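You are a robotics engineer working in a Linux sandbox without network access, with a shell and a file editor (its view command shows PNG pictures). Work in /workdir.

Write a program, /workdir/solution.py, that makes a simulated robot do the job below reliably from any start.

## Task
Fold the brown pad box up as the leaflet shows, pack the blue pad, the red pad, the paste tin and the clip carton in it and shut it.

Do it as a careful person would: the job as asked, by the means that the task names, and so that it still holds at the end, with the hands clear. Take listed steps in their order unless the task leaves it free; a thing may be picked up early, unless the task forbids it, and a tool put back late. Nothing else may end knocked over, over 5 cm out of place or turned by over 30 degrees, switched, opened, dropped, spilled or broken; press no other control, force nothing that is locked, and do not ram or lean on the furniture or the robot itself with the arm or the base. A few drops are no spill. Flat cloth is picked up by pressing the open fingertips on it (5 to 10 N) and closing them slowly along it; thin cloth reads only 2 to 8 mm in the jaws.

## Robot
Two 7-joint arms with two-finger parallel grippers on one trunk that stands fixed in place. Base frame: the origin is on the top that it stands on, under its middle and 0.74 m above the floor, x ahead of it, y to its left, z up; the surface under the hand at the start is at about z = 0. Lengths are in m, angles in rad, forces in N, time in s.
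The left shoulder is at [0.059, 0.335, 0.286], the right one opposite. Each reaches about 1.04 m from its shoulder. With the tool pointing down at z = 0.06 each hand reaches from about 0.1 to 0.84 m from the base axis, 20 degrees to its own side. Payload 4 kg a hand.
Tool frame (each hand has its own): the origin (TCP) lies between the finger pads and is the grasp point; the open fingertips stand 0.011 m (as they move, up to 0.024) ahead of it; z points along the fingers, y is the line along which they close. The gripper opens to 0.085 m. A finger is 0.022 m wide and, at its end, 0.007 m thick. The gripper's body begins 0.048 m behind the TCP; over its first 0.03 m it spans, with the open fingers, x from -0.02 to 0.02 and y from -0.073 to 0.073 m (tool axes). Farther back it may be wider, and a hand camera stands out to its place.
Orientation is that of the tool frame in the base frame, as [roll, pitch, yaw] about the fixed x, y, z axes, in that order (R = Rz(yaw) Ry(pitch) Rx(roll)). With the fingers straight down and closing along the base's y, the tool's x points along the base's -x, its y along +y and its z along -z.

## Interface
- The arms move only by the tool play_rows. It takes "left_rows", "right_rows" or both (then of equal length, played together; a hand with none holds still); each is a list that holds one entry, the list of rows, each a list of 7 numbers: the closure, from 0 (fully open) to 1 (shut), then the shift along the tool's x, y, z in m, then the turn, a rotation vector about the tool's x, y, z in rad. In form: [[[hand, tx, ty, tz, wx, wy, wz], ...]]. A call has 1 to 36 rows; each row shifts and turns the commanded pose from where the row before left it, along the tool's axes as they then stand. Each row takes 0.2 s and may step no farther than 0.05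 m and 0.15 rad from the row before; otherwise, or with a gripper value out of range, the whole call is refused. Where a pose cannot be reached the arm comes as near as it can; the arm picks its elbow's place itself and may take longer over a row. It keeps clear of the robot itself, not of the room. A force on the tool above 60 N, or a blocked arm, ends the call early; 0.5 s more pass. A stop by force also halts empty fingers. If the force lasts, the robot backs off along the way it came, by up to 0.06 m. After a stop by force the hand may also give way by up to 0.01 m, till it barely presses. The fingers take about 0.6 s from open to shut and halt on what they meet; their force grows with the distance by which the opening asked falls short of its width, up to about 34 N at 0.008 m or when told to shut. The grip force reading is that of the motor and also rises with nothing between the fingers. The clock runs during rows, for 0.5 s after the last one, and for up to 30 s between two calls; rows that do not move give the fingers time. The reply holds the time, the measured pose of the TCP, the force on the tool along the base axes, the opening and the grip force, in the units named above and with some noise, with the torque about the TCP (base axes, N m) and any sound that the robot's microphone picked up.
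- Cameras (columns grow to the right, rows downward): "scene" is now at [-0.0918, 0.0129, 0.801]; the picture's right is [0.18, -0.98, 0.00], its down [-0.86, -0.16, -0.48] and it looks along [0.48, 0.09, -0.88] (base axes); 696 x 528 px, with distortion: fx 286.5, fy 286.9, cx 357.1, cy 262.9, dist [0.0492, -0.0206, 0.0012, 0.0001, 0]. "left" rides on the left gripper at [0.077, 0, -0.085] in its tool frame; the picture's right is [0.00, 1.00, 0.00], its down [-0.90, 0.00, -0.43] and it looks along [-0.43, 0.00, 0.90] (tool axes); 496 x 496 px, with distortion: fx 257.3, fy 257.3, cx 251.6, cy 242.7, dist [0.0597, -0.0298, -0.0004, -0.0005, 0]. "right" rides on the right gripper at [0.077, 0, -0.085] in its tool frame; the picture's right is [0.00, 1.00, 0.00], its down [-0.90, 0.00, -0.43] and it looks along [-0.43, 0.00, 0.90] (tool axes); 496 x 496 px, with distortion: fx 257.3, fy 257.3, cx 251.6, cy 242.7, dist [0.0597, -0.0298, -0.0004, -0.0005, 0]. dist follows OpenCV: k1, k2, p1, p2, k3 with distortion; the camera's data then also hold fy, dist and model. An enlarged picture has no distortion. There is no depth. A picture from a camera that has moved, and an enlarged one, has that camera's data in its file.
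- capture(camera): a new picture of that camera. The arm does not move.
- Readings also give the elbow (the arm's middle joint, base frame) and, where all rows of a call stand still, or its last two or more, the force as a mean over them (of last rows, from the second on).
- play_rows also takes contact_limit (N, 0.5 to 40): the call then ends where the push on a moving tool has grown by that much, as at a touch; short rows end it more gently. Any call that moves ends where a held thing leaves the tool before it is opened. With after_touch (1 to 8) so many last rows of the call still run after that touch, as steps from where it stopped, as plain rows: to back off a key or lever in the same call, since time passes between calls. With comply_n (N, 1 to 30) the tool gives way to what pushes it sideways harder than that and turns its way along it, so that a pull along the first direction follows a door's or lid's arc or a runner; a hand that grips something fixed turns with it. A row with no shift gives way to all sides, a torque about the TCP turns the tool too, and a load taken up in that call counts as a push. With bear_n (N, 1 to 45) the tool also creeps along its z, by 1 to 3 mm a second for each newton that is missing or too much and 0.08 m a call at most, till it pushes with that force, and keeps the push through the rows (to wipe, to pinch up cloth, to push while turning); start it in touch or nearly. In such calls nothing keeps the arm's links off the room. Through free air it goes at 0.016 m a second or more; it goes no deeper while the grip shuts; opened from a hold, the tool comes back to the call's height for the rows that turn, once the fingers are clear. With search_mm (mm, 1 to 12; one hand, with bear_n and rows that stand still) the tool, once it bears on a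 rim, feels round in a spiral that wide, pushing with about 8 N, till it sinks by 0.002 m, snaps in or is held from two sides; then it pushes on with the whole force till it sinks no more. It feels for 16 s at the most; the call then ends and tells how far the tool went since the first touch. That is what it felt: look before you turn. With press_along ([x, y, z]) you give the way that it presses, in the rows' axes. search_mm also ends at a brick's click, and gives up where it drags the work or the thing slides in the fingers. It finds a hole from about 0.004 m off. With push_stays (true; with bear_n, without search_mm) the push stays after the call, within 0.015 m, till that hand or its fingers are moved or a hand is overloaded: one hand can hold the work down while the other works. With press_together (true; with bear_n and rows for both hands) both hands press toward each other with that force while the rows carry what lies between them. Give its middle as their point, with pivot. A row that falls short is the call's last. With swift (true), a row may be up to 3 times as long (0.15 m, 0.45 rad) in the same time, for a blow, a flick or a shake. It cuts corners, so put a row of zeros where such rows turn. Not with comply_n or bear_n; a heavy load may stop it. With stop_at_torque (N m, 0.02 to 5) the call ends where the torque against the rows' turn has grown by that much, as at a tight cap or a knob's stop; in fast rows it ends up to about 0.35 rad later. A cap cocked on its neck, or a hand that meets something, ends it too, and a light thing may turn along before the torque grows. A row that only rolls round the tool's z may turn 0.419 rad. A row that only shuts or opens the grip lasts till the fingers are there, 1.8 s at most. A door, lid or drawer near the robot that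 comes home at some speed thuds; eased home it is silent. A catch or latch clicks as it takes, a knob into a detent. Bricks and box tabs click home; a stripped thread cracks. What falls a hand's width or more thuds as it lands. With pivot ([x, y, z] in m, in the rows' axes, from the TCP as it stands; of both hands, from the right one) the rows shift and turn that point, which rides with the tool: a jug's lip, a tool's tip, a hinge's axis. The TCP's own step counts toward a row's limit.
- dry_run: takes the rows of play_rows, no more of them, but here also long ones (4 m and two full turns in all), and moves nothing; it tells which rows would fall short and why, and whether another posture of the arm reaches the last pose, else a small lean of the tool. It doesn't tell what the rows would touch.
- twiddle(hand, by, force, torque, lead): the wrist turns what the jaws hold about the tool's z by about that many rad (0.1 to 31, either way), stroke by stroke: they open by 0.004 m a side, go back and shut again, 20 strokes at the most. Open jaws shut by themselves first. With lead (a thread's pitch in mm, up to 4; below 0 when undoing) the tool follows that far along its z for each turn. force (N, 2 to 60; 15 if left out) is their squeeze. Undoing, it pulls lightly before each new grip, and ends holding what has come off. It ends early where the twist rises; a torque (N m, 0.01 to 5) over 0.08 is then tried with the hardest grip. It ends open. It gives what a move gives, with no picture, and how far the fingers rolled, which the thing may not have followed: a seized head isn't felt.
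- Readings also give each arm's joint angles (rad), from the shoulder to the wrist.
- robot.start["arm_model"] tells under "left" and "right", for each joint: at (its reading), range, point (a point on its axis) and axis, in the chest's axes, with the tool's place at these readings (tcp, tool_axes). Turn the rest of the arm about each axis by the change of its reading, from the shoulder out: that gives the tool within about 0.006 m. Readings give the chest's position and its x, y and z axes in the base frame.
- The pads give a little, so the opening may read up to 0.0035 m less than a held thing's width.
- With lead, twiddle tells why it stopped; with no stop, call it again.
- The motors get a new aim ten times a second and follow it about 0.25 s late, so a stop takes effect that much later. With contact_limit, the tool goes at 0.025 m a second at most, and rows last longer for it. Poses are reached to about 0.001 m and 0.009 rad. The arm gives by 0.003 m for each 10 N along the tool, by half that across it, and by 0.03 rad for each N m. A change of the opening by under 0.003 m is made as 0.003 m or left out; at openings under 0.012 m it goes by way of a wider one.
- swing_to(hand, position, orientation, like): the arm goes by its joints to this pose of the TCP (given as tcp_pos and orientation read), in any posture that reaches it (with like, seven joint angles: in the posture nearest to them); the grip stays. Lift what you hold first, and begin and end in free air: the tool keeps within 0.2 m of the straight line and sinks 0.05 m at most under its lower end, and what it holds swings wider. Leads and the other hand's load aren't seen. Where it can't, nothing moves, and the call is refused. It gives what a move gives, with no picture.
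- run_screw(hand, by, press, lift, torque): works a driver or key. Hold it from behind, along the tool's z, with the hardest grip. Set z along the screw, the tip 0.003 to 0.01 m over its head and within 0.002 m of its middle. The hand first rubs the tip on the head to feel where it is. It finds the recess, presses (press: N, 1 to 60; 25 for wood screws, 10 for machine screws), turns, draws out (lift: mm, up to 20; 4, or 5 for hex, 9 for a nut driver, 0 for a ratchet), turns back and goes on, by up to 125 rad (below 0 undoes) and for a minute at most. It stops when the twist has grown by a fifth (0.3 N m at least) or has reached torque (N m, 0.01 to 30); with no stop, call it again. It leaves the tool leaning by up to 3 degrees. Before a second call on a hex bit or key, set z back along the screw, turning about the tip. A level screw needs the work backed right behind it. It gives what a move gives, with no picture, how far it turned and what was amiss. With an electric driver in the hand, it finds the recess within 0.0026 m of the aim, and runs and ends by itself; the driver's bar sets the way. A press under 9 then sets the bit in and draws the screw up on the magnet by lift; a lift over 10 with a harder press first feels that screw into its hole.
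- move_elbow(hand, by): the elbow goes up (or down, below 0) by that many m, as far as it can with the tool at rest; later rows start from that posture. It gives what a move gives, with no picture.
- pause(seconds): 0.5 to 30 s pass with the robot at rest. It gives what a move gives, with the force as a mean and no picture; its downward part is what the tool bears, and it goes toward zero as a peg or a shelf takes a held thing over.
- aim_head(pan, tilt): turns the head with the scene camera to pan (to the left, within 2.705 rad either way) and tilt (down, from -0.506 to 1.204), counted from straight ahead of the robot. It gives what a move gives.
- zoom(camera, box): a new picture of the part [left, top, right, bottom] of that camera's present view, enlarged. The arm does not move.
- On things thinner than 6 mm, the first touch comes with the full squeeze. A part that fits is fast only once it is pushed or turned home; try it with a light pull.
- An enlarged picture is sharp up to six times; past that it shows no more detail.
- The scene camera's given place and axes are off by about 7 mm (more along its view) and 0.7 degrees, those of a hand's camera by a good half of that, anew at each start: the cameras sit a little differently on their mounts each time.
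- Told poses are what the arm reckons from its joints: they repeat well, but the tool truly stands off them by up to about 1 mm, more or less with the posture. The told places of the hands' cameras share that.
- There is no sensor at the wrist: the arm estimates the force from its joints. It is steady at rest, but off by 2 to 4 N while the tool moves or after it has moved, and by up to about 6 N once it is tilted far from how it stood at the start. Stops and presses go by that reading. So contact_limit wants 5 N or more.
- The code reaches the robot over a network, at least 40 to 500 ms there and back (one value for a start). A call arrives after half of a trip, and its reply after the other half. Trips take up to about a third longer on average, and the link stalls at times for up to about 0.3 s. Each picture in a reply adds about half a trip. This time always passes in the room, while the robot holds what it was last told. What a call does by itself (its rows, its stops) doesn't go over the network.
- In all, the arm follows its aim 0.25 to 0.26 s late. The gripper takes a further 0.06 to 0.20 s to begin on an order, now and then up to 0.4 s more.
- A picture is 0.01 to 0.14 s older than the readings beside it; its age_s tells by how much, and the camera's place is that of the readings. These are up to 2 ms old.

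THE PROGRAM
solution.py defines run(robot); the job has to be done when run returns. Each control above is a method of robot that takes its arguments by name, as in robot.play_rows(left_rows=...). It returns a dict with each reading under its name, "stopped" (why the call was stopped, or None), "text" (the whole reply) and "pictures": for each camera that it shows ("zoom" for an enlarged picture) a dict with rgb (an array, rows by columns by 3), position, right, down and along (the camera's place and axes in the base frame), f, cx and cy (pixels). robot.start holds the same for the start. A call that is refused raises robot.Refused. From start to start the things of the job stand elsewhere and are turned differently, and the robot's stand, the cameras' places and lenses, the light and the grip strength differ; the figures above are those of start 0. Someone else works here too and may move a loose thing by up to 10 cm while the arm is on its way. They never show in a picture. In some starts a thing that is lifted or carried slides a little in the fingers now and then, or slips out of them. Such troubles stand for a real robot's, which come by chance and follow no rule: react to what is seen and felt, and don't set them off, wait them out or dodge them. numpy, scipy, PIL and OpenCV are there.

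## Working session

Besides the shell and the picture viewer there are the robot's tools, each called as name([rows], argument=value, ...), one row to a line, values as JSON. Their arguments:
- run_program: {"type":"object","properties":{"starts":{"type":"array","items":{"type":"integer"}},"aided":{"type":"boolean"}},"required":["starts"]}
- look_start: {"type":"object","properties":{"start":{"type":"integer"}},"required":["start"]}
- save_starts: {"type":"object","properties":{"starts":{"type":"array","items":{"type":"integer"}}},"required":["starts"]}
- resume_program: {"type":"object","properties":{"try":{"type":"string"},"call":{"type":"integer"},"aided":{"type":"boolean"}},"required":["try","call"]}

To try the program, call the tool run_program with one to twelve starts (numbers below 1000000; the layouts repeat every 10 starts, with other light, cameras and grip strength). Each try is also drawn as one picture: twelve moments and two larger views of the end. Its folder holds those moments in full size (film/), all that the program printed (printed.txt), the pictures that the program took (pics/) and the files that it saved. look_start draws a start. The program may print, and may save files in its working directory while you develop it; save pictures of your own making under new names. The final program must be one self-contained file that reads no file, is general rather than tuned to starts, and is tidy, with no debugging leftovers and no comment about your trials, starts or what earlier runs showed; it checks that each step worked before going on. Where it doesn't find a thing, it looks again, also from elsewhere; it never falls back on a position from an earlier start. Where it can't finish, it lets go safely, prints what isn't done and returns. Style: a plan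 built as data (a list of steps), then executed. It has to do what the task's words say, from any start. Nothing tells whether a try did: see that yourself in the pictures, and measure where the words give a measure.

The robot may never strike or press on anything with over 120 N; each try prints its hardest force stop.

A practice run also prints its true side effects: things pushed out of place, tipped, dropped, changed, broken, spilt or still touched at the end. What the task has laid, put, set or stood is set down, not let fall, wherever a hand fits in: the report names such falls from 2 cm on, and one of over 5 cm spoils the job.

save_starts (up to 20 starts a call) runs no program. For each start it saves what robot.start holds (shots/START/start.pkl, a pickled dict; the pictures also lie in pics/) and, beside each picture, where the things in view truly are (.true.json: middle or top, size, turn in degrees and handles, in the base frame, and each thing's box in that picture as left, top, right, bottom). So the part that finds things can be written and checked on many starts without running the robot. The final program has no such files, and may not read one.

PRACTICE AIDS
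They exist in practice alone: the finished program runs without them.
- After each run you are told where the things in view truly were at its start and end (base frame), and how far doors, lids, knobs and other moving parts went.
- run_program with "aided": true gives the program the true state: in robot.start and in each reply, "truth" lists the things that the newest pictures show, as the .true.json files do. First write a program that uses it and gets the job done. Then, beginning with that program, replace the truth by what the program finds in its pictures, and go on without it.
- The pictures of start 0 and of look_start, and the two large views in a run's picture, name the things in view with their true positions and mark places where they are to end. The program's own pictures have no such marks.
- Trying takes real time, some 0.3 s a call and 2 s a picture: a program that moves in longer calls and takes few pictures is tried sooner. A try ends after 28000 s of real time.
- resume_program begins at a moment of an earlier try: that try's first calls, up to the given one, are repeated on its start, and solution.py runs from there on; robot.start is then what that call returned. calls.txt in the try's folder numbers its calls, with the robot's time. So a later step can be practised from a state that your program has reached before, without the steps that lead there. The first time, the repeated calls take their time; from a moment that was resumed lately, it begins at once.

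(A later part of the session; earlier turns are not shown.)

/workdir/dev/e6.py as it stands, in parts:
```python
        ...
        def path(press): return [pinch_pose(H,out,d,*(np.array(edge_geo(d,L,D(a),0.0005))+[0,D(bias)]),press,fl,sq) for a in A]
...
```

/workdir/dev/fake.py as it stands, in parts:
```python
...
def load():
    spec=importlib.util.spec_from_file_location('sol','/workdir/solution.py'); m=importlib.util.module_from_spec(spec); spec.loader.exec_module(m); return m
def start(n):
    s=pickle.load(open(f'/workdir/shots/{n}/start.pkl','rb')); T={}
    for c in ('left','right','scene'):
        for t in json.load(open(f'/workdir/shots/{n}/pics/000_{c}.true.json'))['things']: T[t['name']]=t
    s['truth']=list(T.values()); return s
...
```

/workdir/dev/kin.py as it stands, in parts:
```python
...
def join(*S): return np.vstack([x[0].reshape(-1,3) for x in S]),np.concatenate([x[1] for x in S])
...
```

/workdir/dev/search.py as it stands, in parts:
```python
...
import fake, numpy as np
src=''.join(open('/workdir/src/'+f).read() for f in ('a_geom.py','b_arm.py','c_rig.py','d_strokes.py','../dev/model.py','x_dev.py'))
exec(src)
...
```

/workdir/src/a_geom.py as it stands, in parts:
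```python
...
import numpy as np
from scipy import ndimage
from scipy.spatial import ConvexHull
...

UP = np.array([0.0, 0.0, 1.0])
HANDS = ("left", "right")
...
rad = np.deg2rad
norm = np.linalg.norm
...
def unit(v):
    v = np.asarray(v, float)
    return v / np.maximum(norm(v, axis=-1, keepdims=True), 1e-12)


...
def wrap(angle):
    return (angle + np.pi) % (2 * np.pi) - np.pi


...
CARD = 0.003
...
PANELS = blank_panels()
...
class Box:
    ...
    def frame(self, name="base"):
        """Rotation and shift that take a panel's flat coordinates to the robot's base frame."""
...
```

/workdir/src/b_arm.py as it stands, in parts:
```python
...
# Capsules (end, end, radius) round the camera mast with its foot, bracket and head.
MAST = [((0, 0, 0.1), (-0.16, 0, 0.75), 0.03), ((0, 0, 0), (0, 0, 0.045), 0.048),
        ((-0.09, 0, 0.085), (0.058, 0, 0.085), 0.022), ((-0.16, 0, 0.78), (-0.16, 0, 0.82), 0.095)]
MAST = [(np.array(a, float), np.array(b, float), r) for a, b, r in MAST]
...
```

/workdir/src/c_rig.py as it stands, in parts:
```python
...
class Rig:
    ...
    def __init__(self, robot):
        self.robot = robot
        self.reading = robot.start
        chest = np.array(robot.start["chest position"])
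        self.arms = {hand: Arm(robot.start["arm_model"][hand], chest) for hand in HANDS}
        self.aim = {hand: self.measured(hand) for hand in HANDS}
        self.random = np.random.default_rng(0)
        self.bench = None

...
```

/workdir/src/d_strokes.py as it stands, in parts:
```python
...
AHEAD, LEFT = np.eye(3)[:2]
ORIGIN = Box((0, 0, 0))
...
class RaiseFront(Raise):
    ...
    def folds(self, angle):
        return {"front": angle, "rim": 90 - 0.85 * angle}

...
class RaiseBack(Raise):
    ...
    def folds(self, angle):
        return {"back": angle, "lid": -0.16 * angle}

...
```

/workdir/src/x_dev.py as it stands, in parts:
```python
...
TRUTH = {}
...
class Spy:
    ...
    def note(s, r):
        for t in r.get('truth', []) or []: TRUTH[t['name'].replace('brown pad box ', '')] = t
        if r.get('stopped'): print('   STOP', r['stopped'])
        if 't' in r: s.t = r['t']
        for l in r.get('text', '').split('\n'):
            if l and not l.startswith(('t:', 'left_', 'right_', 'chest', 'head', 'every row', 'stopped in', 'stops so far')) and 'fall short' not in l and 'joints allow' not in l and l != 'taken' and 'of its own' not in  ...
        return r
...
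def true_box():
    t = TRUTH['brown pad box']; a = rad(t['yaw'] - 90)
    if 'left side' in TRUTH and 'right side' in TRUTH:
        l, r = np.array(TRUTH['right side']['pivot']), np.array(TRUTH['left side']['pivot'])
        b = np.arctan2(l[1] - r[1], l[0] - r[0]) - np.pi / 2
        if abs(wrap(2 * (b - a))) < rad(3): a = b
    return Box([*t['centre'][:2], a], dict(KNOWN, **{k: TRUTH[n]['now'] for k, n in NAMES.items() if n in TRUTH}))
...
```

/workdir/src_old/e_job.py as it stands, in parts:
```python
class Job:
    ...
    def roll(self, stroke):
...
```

View /workdir/dev/m.png

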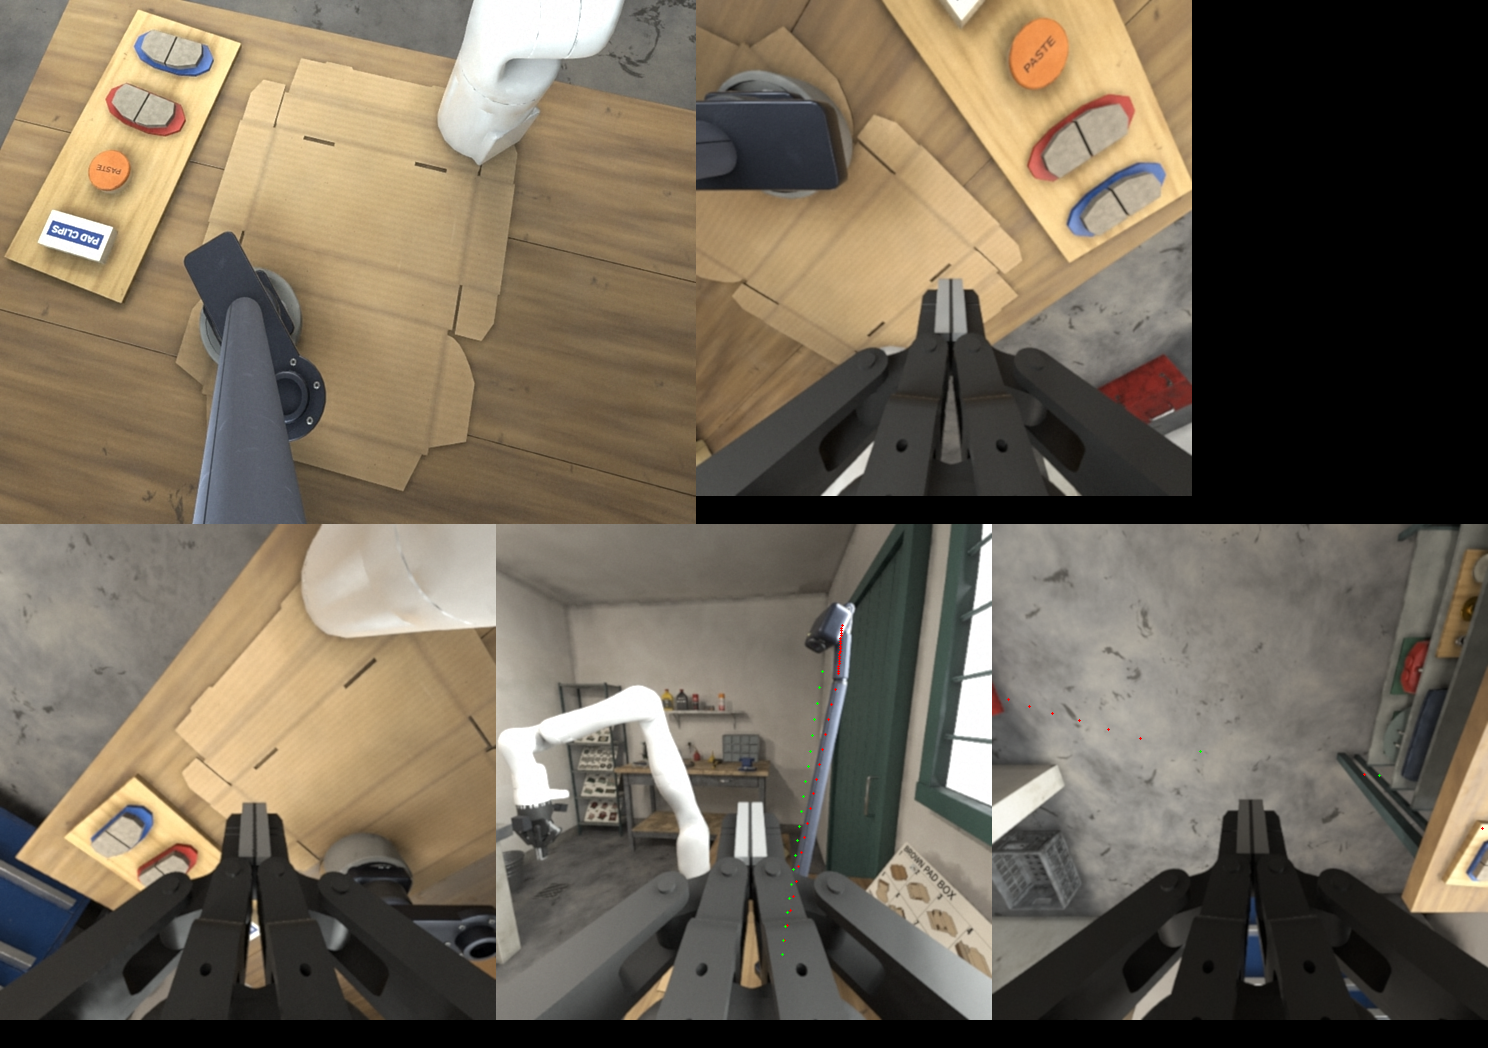

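```bash
cd /workdir/src; sed -i 's/((0, 0, 0.1), (-0.16, 0, 0.75), 0.03)/((0, 0, 0.1), (-0.16, 0, 0.72), 0.03)/; s/((-0.16, 0, 0.78), (-0.16, 0, 0.82), 0.095)/((-0.16, 0, 0.8), (-0.16, 0, 0.84), 0.095)/' b_arm.py
cat > c_sight.py <<'E'
# ---------------------------------------------------------------- pictures

def sample(image, uv):
    """The image's values at many points; zero outside it."""
    uv = np.asarray(uv, np.float32)
    rows = uv.reshape(-1, uv.shape[-2], 2)
    return cv2.remap(image, rows, None, cv2.INTER_LINEAR).reshape(uv.shape[:-1] + image.shape[2:])


def blur(image, sigma):
    return cv2.GaussianBlur(image.astype(np.float32), (0, 0), sigma)


class View:
    """One picture with its camera. The mount is the camera's error, as a turn and a shift in its own axes."""

    def __init__(self, picture, camera, mount):
        self.camera, self.mount = camera, mount
        self.told_axes = Rotation.from_matrix(np.column_stack([picture[k] for k in ("right", "down", "along")])).as_matrix()
        self.told_at = np.array(picture["position"], float)
        self.focal = np.array([picture["f"], picture.get("fy", picture["f"])])
        self.centre = np.array([picture["cx"], picture["cy"]])
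        self.lens = picture["dist"] if picture.get("dist") is not None else np.zeros(5)
        self.light = np.log(blur(picture["rgb"], 0.9) + 6)
        soft = np.log(blur(picture["rgb"], 1.3) + 6)
        self.tint = soft[..., :2] - soft[..., 1:]  # red over green, green over blue
        red, yellow = self.tint[..., 0], self.tint[..., 1]
        self.brown = (red + yellow > 0.2) & (red > 0.04) & (red < 0.45) & (yellow > 0.08)
        grey = self.light.mean(-1)
        slope = np.dstack([cv2.Sobel(grey, cv2.CV_32F, *d, scale=0.125) for d in ((1, 0), (0, 1))])
        usable = cv2.erode(self.brown.astype(np.uint8), np.ones((5, 5), np.uint8), borderValue=0)
        self.slope = np.dstack([slope, usable.astype(np.float32)])

    def pose(self, mount=None):
        mount = self.mount if mount is None else mount
        return self.told_at + self.told_axes @ mount[3:], self.told_axes @ Rotation.from_rotvec(mount[:3]).as_matrix()

    def project(self, points, mount=None):
        at, axes = self.pose(mount)
        local = (points - at) @ axes
        x, y = np.moveaxis(local[..., :2] / np.maximum(local[..., 2:], 1e-3), -1, 0)
        k1, k2, p1, p2, k3 = self.lens
        r = np.minimum(x * x + y * y, 2.6)
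        swell = 1 + r * (k1 + r * (k2 + r * k3))
        bent = [x * swell + 2 * p1 * x * y + p2 * (r + 2 * x * x), y * swell + p1 * (r + 2 * y * y) + 2 * p2 * x * y]
        return np.clip(np.stack(bent, -1) * self.focal + self.centre, -5000, 5000)

    def shows(self, points):
        uv = self.project(points)
        return ((uv > 1) & (uv < np.array(self.light.shape[1::-1]) - 2)).all(-1)

    def edge(self, uv, normals):
        """How clearly an edge runs square to each normal, from 0 to 1, and whether the spot can be judged."""
        found = sample(self.slope, uv)
        across = (found[..., :2] * normals).sum(-1) ** 2
        power = np.maximum(across - 3 * ((found[..., :2] ** 2).sum(-1) - across), 0)
        usable = found[..., 2] > 0.99
        return usable * power / (power + 0.02 ** 2), usable


# ---------------------------------------------------------------- finding the box by its edges

def panel_edges(name):
    """Points along a panel's rim, on both faces: (point, direction, outward normal, the fold that must show it)."""
    panel = PANELS[name]
    corners = np.array(panel.outline, float)
    lines = [(a, b, corners.mean(0)) for a, b in zip(corners, np.roll(corners, -1, 0))]
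    if name == "base":
        lines += [(np.array([v, s * 0.048]), np.array([v, s * 0.083]), np.array([2 * v - 0.058, s * 0.065]))
                  for v in (0.0555, 0.06) for s in (1, -1)]
    rows = []
    for a, b, inside in lines:
        along = unit(b - a)
        out = np.array([along[1], -along[0]])
        out *= np.sign((a - inside) @ out)
        creases = [other for other, p in PANELS.items() if name in (other, p.parent) and p.parent
                   and abs(along @ p.out) < 0.01 and abs((a - p.hinge) @ p.out) < 0.001]
        count = max(1, int(norm(b - a) / 0.009))
        for f, z in itertools.product((np.arange(count) + 0.5) / count, (0, CARD)):
            point = a + (b - a) * f
            if name == "inner" and point[0] > 0.154 and 0.047 < abs(point[1]) < 0.0835:
                point = point + [0.003, 0]
            rows.append((*point, z, *along, 0, *out, 0, list(PANELS).index(creases[0]) if creases else -1))
    return np.array(rows)


EDGES = {name: panel_edges(name) for name in PANELS}


def visible_edges(box, eye, names=PANELS):
    """Points on the edges of these panels that the box does not hide from the eye, and their directions."""
    frames = {name: box.frame(name) for name in PANELS}
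    shown = np.array([abs(box.folds[name]) > 20 for name in PANELS] + [True])
    points, directions = [], []
    for name in names:
        rows, (rotation, shift) = EDGES[name], frames[name]
        sight = (eye - shift) @ rotation - rows[:, :3]
        facing = (sight[:, 2] * (rows[:, 2] - CARD / 2) > 0) | ((sight * rows[:, 6:9]).sum(1) > 0)
        rows = rows[facing & shown[rows[:, 9].astype(int)]]
        points.append(rows[:, :3] @ rotation.T + shift)
        directions.append(rows[:, 3:6] @ rotation.T)
    points, directions = np.vstack(points), np.vstack(directions)
    seen = np.ones(len(points), bool)
    for name, (rotation, shift) in frames.items():
        local, far = (points - shift) @ rotation, (eye - shift) @ rotation
        height, top = local[:, 2] - CARD / 2, far[2] - CARD / 2
        crossing = local[:, :2] + (far[:2] - local[:, :2]) * (height / (height - top))[:, None]
        sides = ConvexHull(PANELS[name].outline).equations if name not in SIDES else SIDES[name]
        seen &= ~((height * np.sign(top) < -0.0021) & ((crossing @ sides[:, :2].T + sides[:, 2]).max(1) < 0))
    return points[seen], directions[seen]


SIDES = {name: ConvexHull(panel.outline).equations for name, panel in PANELS.items()}


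def traced(view, points, directions):
    """Pixels of edge points and the normals there."""
    uv = view.project(points)
    along = unit(view.project(points + 0.001 * directions) - uv)
    return uv, along[:, ::-1] * [1, -1]


def agreement(box, views, names=PANELS):
    """How much of these panels' edges the pictures show: the sum of their clarity, and how many were judged."""
    total = np.zeros(2)
    for view in views:
        points, directions = visible_edges(box, view.pose()[0], names)
        if len(points):
            uv, normals = traced(view, points, directions)
            scale = view.focal[0] / norm(points - view.pose()[0], axis=1)
            clarity, usable = view.edge(uv[:, None] + (normals * scale[:, None])[:, None] * [[-0.0007], [0], [0.0007]], normals[:, None])
            total += clarity.max(1).sum(), usable[:, 1].sum()
    return total


OFFSETS = np.arange(-28, 29) * 0.0005


def align(box, views, names=PANELS, spreads=(0.004, 0.002, 0.001), cameras=()):
    """The box moved till the edges of these panels lie on those in the pictures; the cameras' mounts may be fitted too."""
    slack = np.array([0.02, 0.02, 0.1] + ([0.01] * 3 + [0.005] * 3) * len(cameras))
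    mounts = {view.camera: view.mount for view in views}
    for spread in spreads:
        profiles, slopes = [], []
        for view in views:
            points, directions = visible_edges(box, view.pose()[0], names)
            uv, normals = traced(view, points, directions)
            scale = view.focal[0] / norm(points - view.pose()[0], axis=1)
            clarity, usable = view.edge(uv[:, None] + (normals * scale[:, None])[:, None] * OFFSETS[:, None], normals[:, None])
            moves = [AHEAD, LEFT, np.cross(UP, points - box.at(0, 0))]
            moved = [view.project(points + 1e-4 * move) for move in moves]
            moved += [view.project(points, view.mount + 1e-4 * step) if camera == view.camera else uv
                      for camera in cameras for step in np.eye(6)]
            kept = usable[:, np.abs(OFFSETS) <= 2 * spread].all(1)
            profiles.append(clarity[kept])
            slopes.append((((np.array(moved) - uv) * normals).sum(-1) / scale / 1e-4).T[kept])
        profiles, slopes = np.vstack(profiles), np.vstack(slopes)
        before = np.concatenate([np.zeros(3)] + [mounts[camera] for camera in cameras])
        change = np.zeros(len(slack))
        for _ in range(25):
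            weights = profiles * np.exp(-0.5 * ((OFFSETS - (slopes @ change)[:, None]) / spread) ** 2) * 0.0002 / spread ** 3
            change = np.linalg.solve(slopes.T @ (slopes * weights.sum(1)[:, None]) + np.diag(slack ** -2.0),
                                     slopes.T @ (weights @ OFFSETS) - before / slack ** 2)
        box = box.moved(box.place + change[:3])
        for camera, step in zip(cameras, change[3:].reshape(-1, 6)):
            mounts[camera] += step
    return box


def search(box, views, middle, radius, headings):
    """The box at the likeliest places within a radius of the middle, the best first."""
    step, half = 0.004, 70
    count = int(radius / step) + half
    ticks = np.arange(-count, count + 1) * step
    ground = np.stack(np.meshgrid(middle[0] + ticks, middle[1] + ticks, [CARD], indexing="ij"), -1)[:, :, 0]
    field, cover = 0, 0
    for view in views:
        uv = view.project(ground)
        fine = view.focal[0] * step / view.pose()[0][2]
        grey = sample(blur(view.light.mean(-1), 0.4 * fine), uv)
        usable = cv2.erode(np.uint8(sample(view.slope[..., 2].copy(), uv) > 0.99), np.ones((3, 3), np.uint8))
        slope = cv2.Sobel(grey, cv2.CV_32F, 0, 1, scale=0.125) + 1j * cv2.Sobel(grey, cv2.CV_32F, 1, 0, scale=0.125)
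        field, cover = field + usable * slope ** 2 / (np.abs(slope) ** 2 + 0.025 ** 2), cover + usable
    field = field / np.maximum(cover, 1)
    spectrum = fft.fft2(ndimage.gaussian_filter(field, 0.7), [fft.next_fast_len(len(ticks))] * 2)
    eye, found = views[0].pose()[0], []
    for heading in headings:
        trial = box.moved([*middle[:2], heading])
        points, directions = visible_edges(trial, eye)
        ends = [(eye + (p - eye) * ((eye[2] - CARD) / (eye[2] - p[:, 2]))[:, None])[:, :2] for p in (points, points + 0.001 * directions)]
        along = unit(ends[1] - ends[0]) @ [1, 1j]
        pattern = np.zeros(spectrum.shape, complex)
        np.add.at(pattern, tuple(np.rint((ends[0] - middle[:2]) / step).astype(int).T), -along ** 2)
        scores = fft.ifft2(spectrum * fft.fft2(pattern).conj()).real[half:len(ticks) - half, half:len(ticks) - half]
        i, j = np.unravel_index(scores.argmax(), scores.shape)
        found.append((scores[i, j], trial.moved([*ground[i + half, j + half, :2], heading])))
    return [trial for _, trial in sorted(found, key=lambda pair: -pair[0])]


E
sed -i 's/^from scipy import ndimage/from scipy import fft, ndimage/; s/^UP = np.array(\[0.0, 0.0, 1.0\])/AHEAD, LEFT, UP = np.eye(3)/' a_geom.py; sed -i '/^AHEAD, LEFT = np.eye(3)/d' d_strokes.py
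cat > mk.sh <<'E'
cd /workdir/src; cat a_geom.py b_arm.py c_rig.py c_sight.py d_strokes.py ../dev/model.py x_dev.py e_job.py $1.py > ../solution.py; python3 -m py_compile ../solution.py; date
E
cd ..; cat > dev/env.py <<'E'
import sys,time,pickle,glob,json; sys.path.insert(0,'/workdir/dev')
import fake, vis, numpy as np
exec(''.join(open('/workdir/src/'+f).read() for f in ('a_geom.py','b_arm.py','c_rig.py','c_sight.py','d_strokes.py','../dev/model.py','x_dev.py','e_job.py')))
def settruth(T):
    TRUTH.clear()
    for t in (T.values() if isinstance(T,dict) else T): TRUTH[t['name'].replace('brown pad box ','')]=t
def err(b,t): d=t.local(b.at(0,0)); return np.array([d[0]*1e3,d[1]*1e3,np.rad2deg(wrap(b.place[2]-t.place[2]))]).round(1)
def overlay(view,rgb,box,k=2,names=PANELS):
    im=cv2.resize(np.clip((rgb/255.)**0.8*255,0,255).astype(np.uint8)[:,:,::-1],None,fx=k,fy=k,interpolation=cv2.INTER_CUBIC)
    P,D=visible_edges(box,view.pose()[0],names); uv,n=traced(view,P,D); c,u=view.edge(uv[:,None],n[:,None])
    for q,cc,uu in zip(uv,c[:,0],u[:,0]):
        x,y=np.rint((q+0.5)*k-0.5).astype(int)
        if 0<=x<im.shape[1]-1 and 0<=y<im.shape[0]-1: im[y:y+2,x:x+2]=(255,0,0) if not uu else (0,255,0) if cc>0.4 else (0,0,255)
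    return im
E
cat > dev/t.py <<'E'
from env import *
for n in range(20):
    st=fake.start(n); settruth(st['truth']); T=true_box()
    t=time.time(); v=View(st['pictures']['scene'],'scene',np.zeros(6))
    c=search(ORIGIN,[v],np.array([0.15,-0.05,0]),0.4,rad(np.arange(0,360,3))); t1=time.time()-t
    out=[]
    for b in c[:4]:
        b=align(b,[v]); a=agreement(b,[v]); out.append('%s %.2f/%d'%(err(b,T),a[0]/a[1],a[1]))
    print(n,'%.1f %.1f'%(t1,time.time()-t),*out)
E
cd dev; python3 t.py
```

```text
0 0.6 0.7 [5.7 6.  0.2] 0.82/249 [5.7 6.  0.2] 0.82/249 [5.8 5.9 0.2] 0.82/249 [5.9 6.2 0.2] 0.82/249
1 0.7 0.8 [-9.1 -9.7  1. ] 0.74/246 [-9.1 -9.8  1. ] 0.74/246 [-9.2 -9.2  0.8] 0.73/248 [  -9.    -6.8 -180. ] 0.43/230
2 0.7 0.8 [20.1  4.1 -0.6] 0.70/243 [20.1  4.2 -0.6] 0.70/243 [20.1  4.3 -0.6] 0.70/243 [ 73.9   4.  179.3] 0.42/220
3 0.6 0.7 [ 1.5 10.3  0.7] 0.84/184 [ 1.5 10.2  0.7] 0.84/184 [ 1.5 10.4  0.7] 0.85/184 [  39.3  291.  -179.8] 0.62/163
4 0.6 0.7 [-2.7 -4.3 -0.1] 0.80/243 [-2.7 -4.1 -0.1] 0.80/243 [-2.7 -4.2 -0.1] 0.79/244 [  -0.1   -4.9 -178.3] 0.44/243
5 0.8 0.8 [11.3  3.3 -0.1] 0.85/161 [11.3  3.2 -0.1] 0.85/161 [-23.8 371.4 -95.4] 0.69/137 [ 14.  326.8 175.3] 0.67/166
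6 0.6 0.7 [-0.5 11.2 -0.4] 0.81/242 [-0.5 11.2 -0.4] 0.81/242 [-0.5 11.3 -0.3] 0.81/242 [  3.8  11.6 179.8] 0.46/229
7 0.6 0.7 [ -2.8 -11.9  -0.1] 0.80/180 [ -2.7 -11.9  -0.1] 0.80/180 [ -2.8 -11.8  -0.2] 0.80/181 [-50.1 404.1 -84.6] 0.72/146
8 0.6 0.7 [ 2.9  0.5 -1. ] 0.79/172 [ 2.9  0.6 -1. ] 0.79/172 [  24.8  320.3 -178.9] 0.68/153 [  24.8  320.2 -179. ] 0.68/153
9 0.6 0.7 [5.1 0.  0.6] 0.73/249 [ 5.  -0.   0.6] 0.72/249 [5.1 0.1 0.5] 0.73/250 [ -96.5    2.  -178.4] 0.39/249
10 0.8 0.8 [-2.2  1.9  0.5] 0.79/248 [-2.2  1.9  0.5] 0.79/248 [-2.3  1.9  0.5] 0.80/248 [-100.3  102.    89.2] 0.46/244
11 0.6 0.7 [11.4  7.   0.6] 0.78/243 [11.4  7.2  0.6] 0.78/243 [11.1  7.1  0.6] 0.78/244 [11.1 10.2  1.5] 0.79/243
12 0.7 0.8 [ 8.6 12.4 -0.6] 0.85/243 [ 8.6 12.4 -0.6] 0.85/243 [ 8.6 12.4 -0.6] 0.85/243 [ 13.   12.7 179.1] 0.45/234
13 0.6 0.7 [-0.1 -3.4  0.7] 0.77/182 [-0.2 -3.1  0.8] 0.78/183 [ 0.2 -4.3  0.4] 0.77/182 [  37.8  281.2 -179.7] 0.63/162
14 0.7 0.7 [ 4.2 -1.5  0.4] 0.85/239 [ 4.1 -1.5  0.4] 0.85/239 [ 4.  -1.5  0.4] 0.85/239 [   8.4   -1.  -179.5] 0.46/239
15 0.7 0.8 [-7.6  3.   0.3] 0.81/162 [-7.6  3.1  0.3] 0.80/163 [-43.8 371.7 -95.2] 0.68/139 [-43.7 371.7 -95.2] 0.68/139
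16 0.7 0.8 [ 8.6 10.4  0.5] 0.76/242 [ 8.6 10.6  0.5] 0.76/242 [ 8.6 10.5  0.4] 0.76/242 [ 8.6 10.   0.5] 0.75/242
17 0.6 0.7 [ 3.6 -1.7 -0.3] 0.71/171 [ 1.5 -1.5 -0.1] 0.73/171 [ 2.2 -1.6 -0.2] 0.72/171 [   5.3 -318.    92.1] 0.41/297
18 1.0 1.1 [ 0.5 -9.   0.2] 0.60/185 [ 0.5 -8.8  0.2] 0.60/186 [  11.3  313.6 -177.9] 0.64/166 [ 0.6 -8.9  0.2] 0.60/186
19 1.0 1.1 [ 9.7 -1.6 -0. ] 0.83/247 [ 9.7 -1.5  0. ] 0.83/247 [ 9.7 -1.4  0. ] 0.83/247 [ 15.3   0.2 179.5] 0.46/233
```

```bash
cd /workdir/dev; cat > t.py <<'E'
from env import *
mounts={c:np.zeros(6) for c in ('scene','left','right')}
V=[];R=[]
for f in sorted(glob.glob('../runs/043_start15/snap*.pkl'))[:3]:
    d=pickle.load(open(f,'rb')); settruth(d['truth'])
    for c,p in d['pics'].items(): V.append(View(p,c,mounts[c])); R.append(p['rgb'])
T=true_box()
b=search(ORIGIN,V[:1],np.array([0.15,-0.05,0]),0.4,rad(np.arange(0,360,3)))[0]
for v in V: x=align(b,[v],spreads=(0.006,0.004,0.002,0.001)); print(err(x,T),agreement(x,[v]))
t=time.time();b=align(b,V,spreads=(0.006,0.006,0.004,0.004,0.002,0.002,0.001,0.001),cameras=('scene','left')); print(err(b,T),mounts,time.time()-t,[agreement(b,[v]) for v in V])
a=overlay(V[0],R[0],b)[80:1020,330:1100]; c=overlay(V[1],R[1],b)[:740,:720]; c=np.pad(c,((0,200),(0,0),(0,0)))
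cv2.imwrite('m.png',np.hstack([a,c]))
E
python3 t.py
```

```text
[-8.   2.4  0.1] [160.204 170.   ]
[ 5.2 -0.9  0.4] [150.229 184.   ]
[-0.3 -0.4  0.8] [ 95.002 136.   ]
[ 1.6 -0.2  0.2] {'scene': array([ 0.003,  0.003, -0.003,  0.002, -0.004,  0.006]), 'left': array([ 0.001, -0.006,  0.002, -0.   , -0.003,  0.005]), 'right': array([0., 0., 0., 0., 0., 0.])} 0.18336129188537598 [array([160.445, 170.   ]), array([165.011, 181.   ]), array([108.169, 126.   ])]
```

View /workdir/dev/m.png

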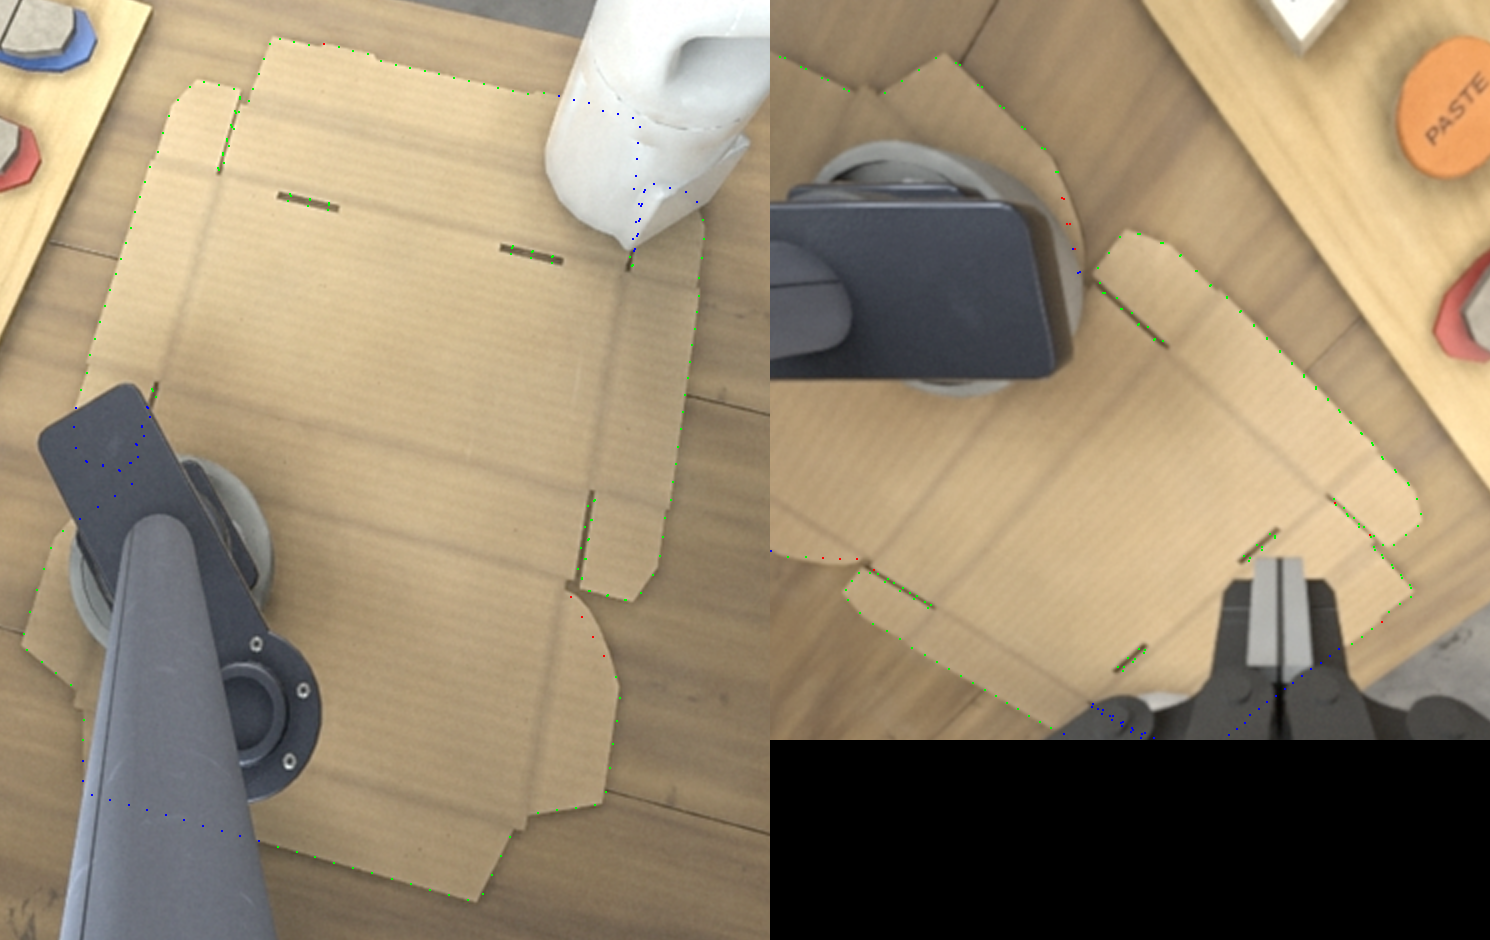

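```bash
cd /workdir; ls; ls src src_old dev; wc -l src/*.py src_old/*.py dev/*.py; cat src/mk.sh; cat src/a_geom.py
```

```text
__pycache__
dev
pics
runs
shots
solution.py
src
src_old
start0
dev:
e1.py
e2.py
e3.py
e4.py
e5.py
e6.py
e7.py
e8.py
e9.py
env.py
fake.py
kin.py
lib0.py
m.png
maps.py
mk.sh
model.py
mont.py
prim.py
scenes.png
search.py
search2.py
t.py
vis.py

src:
a_geom.py
b_arm.py
c_rig.py
c_sight.py
d_strokes.py
e_job.py
m1.py
m2.py
m3.py
m4.py
m5.py
mk.sh
x_dev.py

src_old:
a_geom.py
b_arm.py
c_rig.py
d_strokes.py
e_job.py
m1.py
m2.py
m3.py
m4.py
mk.sh
x_dev.py
   166 src/a_geom.py
   249 src/b_arm.py
   194 src/c_rig.py
   199 src/c_sight.py
   349 src/d_strokes.py
     1 src/e_job.py
    14 src/m1.py
    14 src/m2.py
     7 src/m3.py
    18 src/m4.py
    16 src/m5.py
    77 src/x_dev.py
   163 src_old/a_geom.py
   205 src_old/b_arm.py
   192 src_old/c_rig.py
   415 src_old/d_strokes.py
   207 src_old/e_job.py
    14 src_old/m1.py
    14 src_old/m2.py
     7 src_old/m3.py
    18 src_old/m4.py
    53 src_old/x_dev.py
    25 dev/e1.py
    25 dev/e2.py
    41 dev/e3.py
    29 dev/e4.py
    29 dev/e5.py
    31 dev/e6.py
    17 dev/e7.py
    29 dev/e8.py
    20 dev/e9.py
    14 dev/env.py
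    13 dev/fake.py
    92 dev/kin.py
    94 dev/lib0.py
    29 dev/maps.py
     1 dev/model.py
    12 dev/mont.py
   112 dev/prim.py
    52 dev/search.py
     6 dev/search2.py
    12 dev/t.py
    18 dev/vis.py
  3293 total
cd /workdir/src; cat a_geom.py b_arm.py c_rig.py c_sight.py d_strokes.py ../dev/model.py x_dev.py e_job.py $1.py > ../solution.py; python3 -m py_compile ../solution.py; date
"""Fold a die-cut mailer box, pack it and shut it with two arms."""
import heapq
import itertools
from collections import namedtuple

import cv2
import numpy as np
from scipy import fft, ndimage
from scipy.spatial import ConvexHull
from scipy.spatial.transform import Rotation

# ---------------------------------------------------------------- geometry

AHEAD, LEFT, UP = np.eye(3)
HANDS = ("left", "right")
OTHER = {"left": "right", "right": "left"}
rad = np.deg2rad
norm = np.linalg.norm


class Failed(Exception):
    """A step could not be done."""


def unit(v):
    v = np.asarray(v, float)
    return v / np.maximum(norm(v, axis=-1, keepdims=True), 1e-12)


def turn(axis, angle):
    return Rotation.from_rotvec(unit(axis) * angle).as_matrix()


def wrap(angle):
    return (angle + np.pi) % (2 * np.pi) - np.pi


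def tool_axes(z, x):
    """Orientation with the fingers along z and the camera's side toward x."""
    z = unit(z)
    x = unit(x - z * (x @ z))
    return np.column_stack([x, np.cross(z, x), z])


def leaning(toward, degrees, camera):
    """Fingers down, the wrist tipped toward a level direction."""
    upright = tool_axes(-UP, camera)
    return turn(np.cross(UP, toward), rad(degrees)) @ upright


def level(angle):
    return np.array([np.cos(angle), np.sin(angle), 0.0])


def to_segment(points, a, b):
    along = np.clip((points - a) @ (b - a) / ((b - a) @ (b - a)), 0, 1)
    return norm(points - a - along[..., None] * (b - a), axis=-1)


def gap(centres, radii, others, other_radii):
    """Smallest gap between each set of spheres (..., n, 3) and some other spheres (m, 3)."""
    if not len(others) or not len(centres):
        return np.full(centres.shape[:-2], 1.0)
    a, b = centres.reshape(-1, 3).astype(np.float32), others.astype(np.float32)
    square = (a * a).sum(1)[:, None] + (b * b).sum(1) - 2 * a @ b.T
    nearest = (np.sqrt(np.maximum(square, 0)) - np.float32(other_radii)).min(1)
    return (nearest.reshape(centres.shape[:-1]) - radii).min(-1)


def fill(outline, step):
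    """Points along a convex outline and on a grid inside it."""
    outline = np.asarray(outline, float)
    points = [np.linspace(a, b, int(norm(b - a) / step) + 1, endpoint=False)
              for a, b in zip(outline, np.roll(outline, -1, 0))]
    low, high = outline.min(0), outline.max(0)
    axes = [np.linspace(a, b, int((b - a) / step) + 2)[1:-1] for a, b in zip(low, high)]
    points.append(np.array(list(itertools.product(*axes))).reshape(-1, 2))
    return np.vstack(points)


# ---------------------------------------------------------------- the box
# Flat coordinates of the blank: v toward the front wall, u to the left, from the middle of the base.

CARD = 0.003
Panel = namedtuple("Panel", "parent hinge out outline")


def strip(v0, u0, v1, u1):
    return [(v0, -u0), (v1, -u1), (v1, u1), (v0, u0)]


def blank_panels():
    panels = {
        "base": Panel(None, (0, 0), (1, 0), strip(-0.064, 0.119, 0.064, 0.119)),
        "front": Panel("base", (0.064, 0), (1, 0), strip(0.064, 0.12, 0.1075, 0.12)),
        "rim": Panel("front", (0.1075, 0), (1, 0), strip(0.1075, 0.116, 0.1137, 0.116)),
        "inner": Panel("rim", (0.1137, 0), (1, 0), strip(0.1137, 0.116, 0.1545, 0.113)),
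        "back": Panel("base", (-0.064, 0), (-1, 0), strip(-0.064, 0.119, -0.107, 0.119)),
        "lid": Panel("back", (-0.107, 0), (-1, 0), strip(-0.107, 0.1145, -0.2245, 0.1145)),
        "tuck": Panel("lid", (-0.2245, 0), (-1, 0), strip(-0.2245, 0.109, -0.259, 0.098)),
    }
    for name, s in (("left", 1), ("right", -1)):
        def mirrored(*corners):
            return [(v, s * u) for v, u in corners]
        side = name + " side"
        panels[side] = Panel("base", (0, s * 0.119), (0, s), mirrored(
            (-0.061, 0.119), (0.061, 0.119), (0.061, 0.161), (-0.061, 0.161)))
        panels[name + " front ear"] = Panel(side, (0.061, s * 0.119), (1, 0), mirrored(
            (0.061, 0.122), (0.116, 0.122), (0.116, 0.15), (0.096, 0.1595), (0.061, 0.1595)))
        panels[name + " back ear"] = Panel(side, (-0.061, s * 0.119), (-1, 0), mirrored(
            (-0.061, 0.122), (-0.1105, 0.122), (-0.1105, 0.15), (-0.09, 0.1595), (-0.061, 0.1595)))
        panels[name + " wing"] = Panel("lid", (-0.1775, s * 0.1145), (0, s), mirrored(
            (-0.112, 0.1145), (-0.217, 0.1145), (-0.204, 0.1495), (-0.151, 0.1495)))
    return panels


PANELS = blank_panels()
PANEL_POINTS = {name: fill(panel.outline, 0.02) for name, panel in PANELS.items()}


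class Box:
    """Where the box lies (x, y, heading of its front) and how far each crease is folded, in degrees."""

    def __init__(self, place, folds=None):
        self.place = np.array(place, float)
        self.folds = dict(dict.fromkeys(PANELS, 0.0), **(folds or {}))

    def moved(self, place):
        return Box(place, self.folds)

    def folded(self, folds):
        return Box(self.place, dict(self.folds, **folds))

    def frame(self, name="base"):
        """Rotation and shift that take a panel's flat coordinates to the robot's base frame."""
        panel = PANELS[name]
        if panel.parent is None:
            return turn(UP, self.place[2]), np.array([self.place[0], self.place[1], 0.0])
        rotation, shift = self.frame(panel.parent)
        hinge = np.array([*panel.hinge, CARD / 2])
        fold = turn(np.cross([*panel.out, 0], UP), rad(self.folds[name]))
        return rotation @ fold, shift + rotation @ (hinge - fold @ hinge)

    def at(self, v, u, z=0.0, name="base"):
        rotation, shift = self.frame(name)
        return rotation @ np.array([v, u, z]) + shift

    def way(self, v, u, z=0.0, name="base"):
        return self.frame(name)[0] @ np.array([v, u, z], float)

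    def local(self, point):
        rotation, shift = self.frame()
        return (point - shift) @ rotation

    def spread(self, name, flat, z=CARD / 2):
        rotation, shift = self.frame(name)
        return np.column_stack([flat, np.full(len(flat), z)]) @ rotation.T + shift

    def points(self, without=()):
        return np.vstack([self.spread(name, flat) for name, flat in PANEL_POINTS.items() if name not in without])

    def standing(self, without=()):
        points = self.points(without)
        return points[points[:, 2] > 0.008]
```

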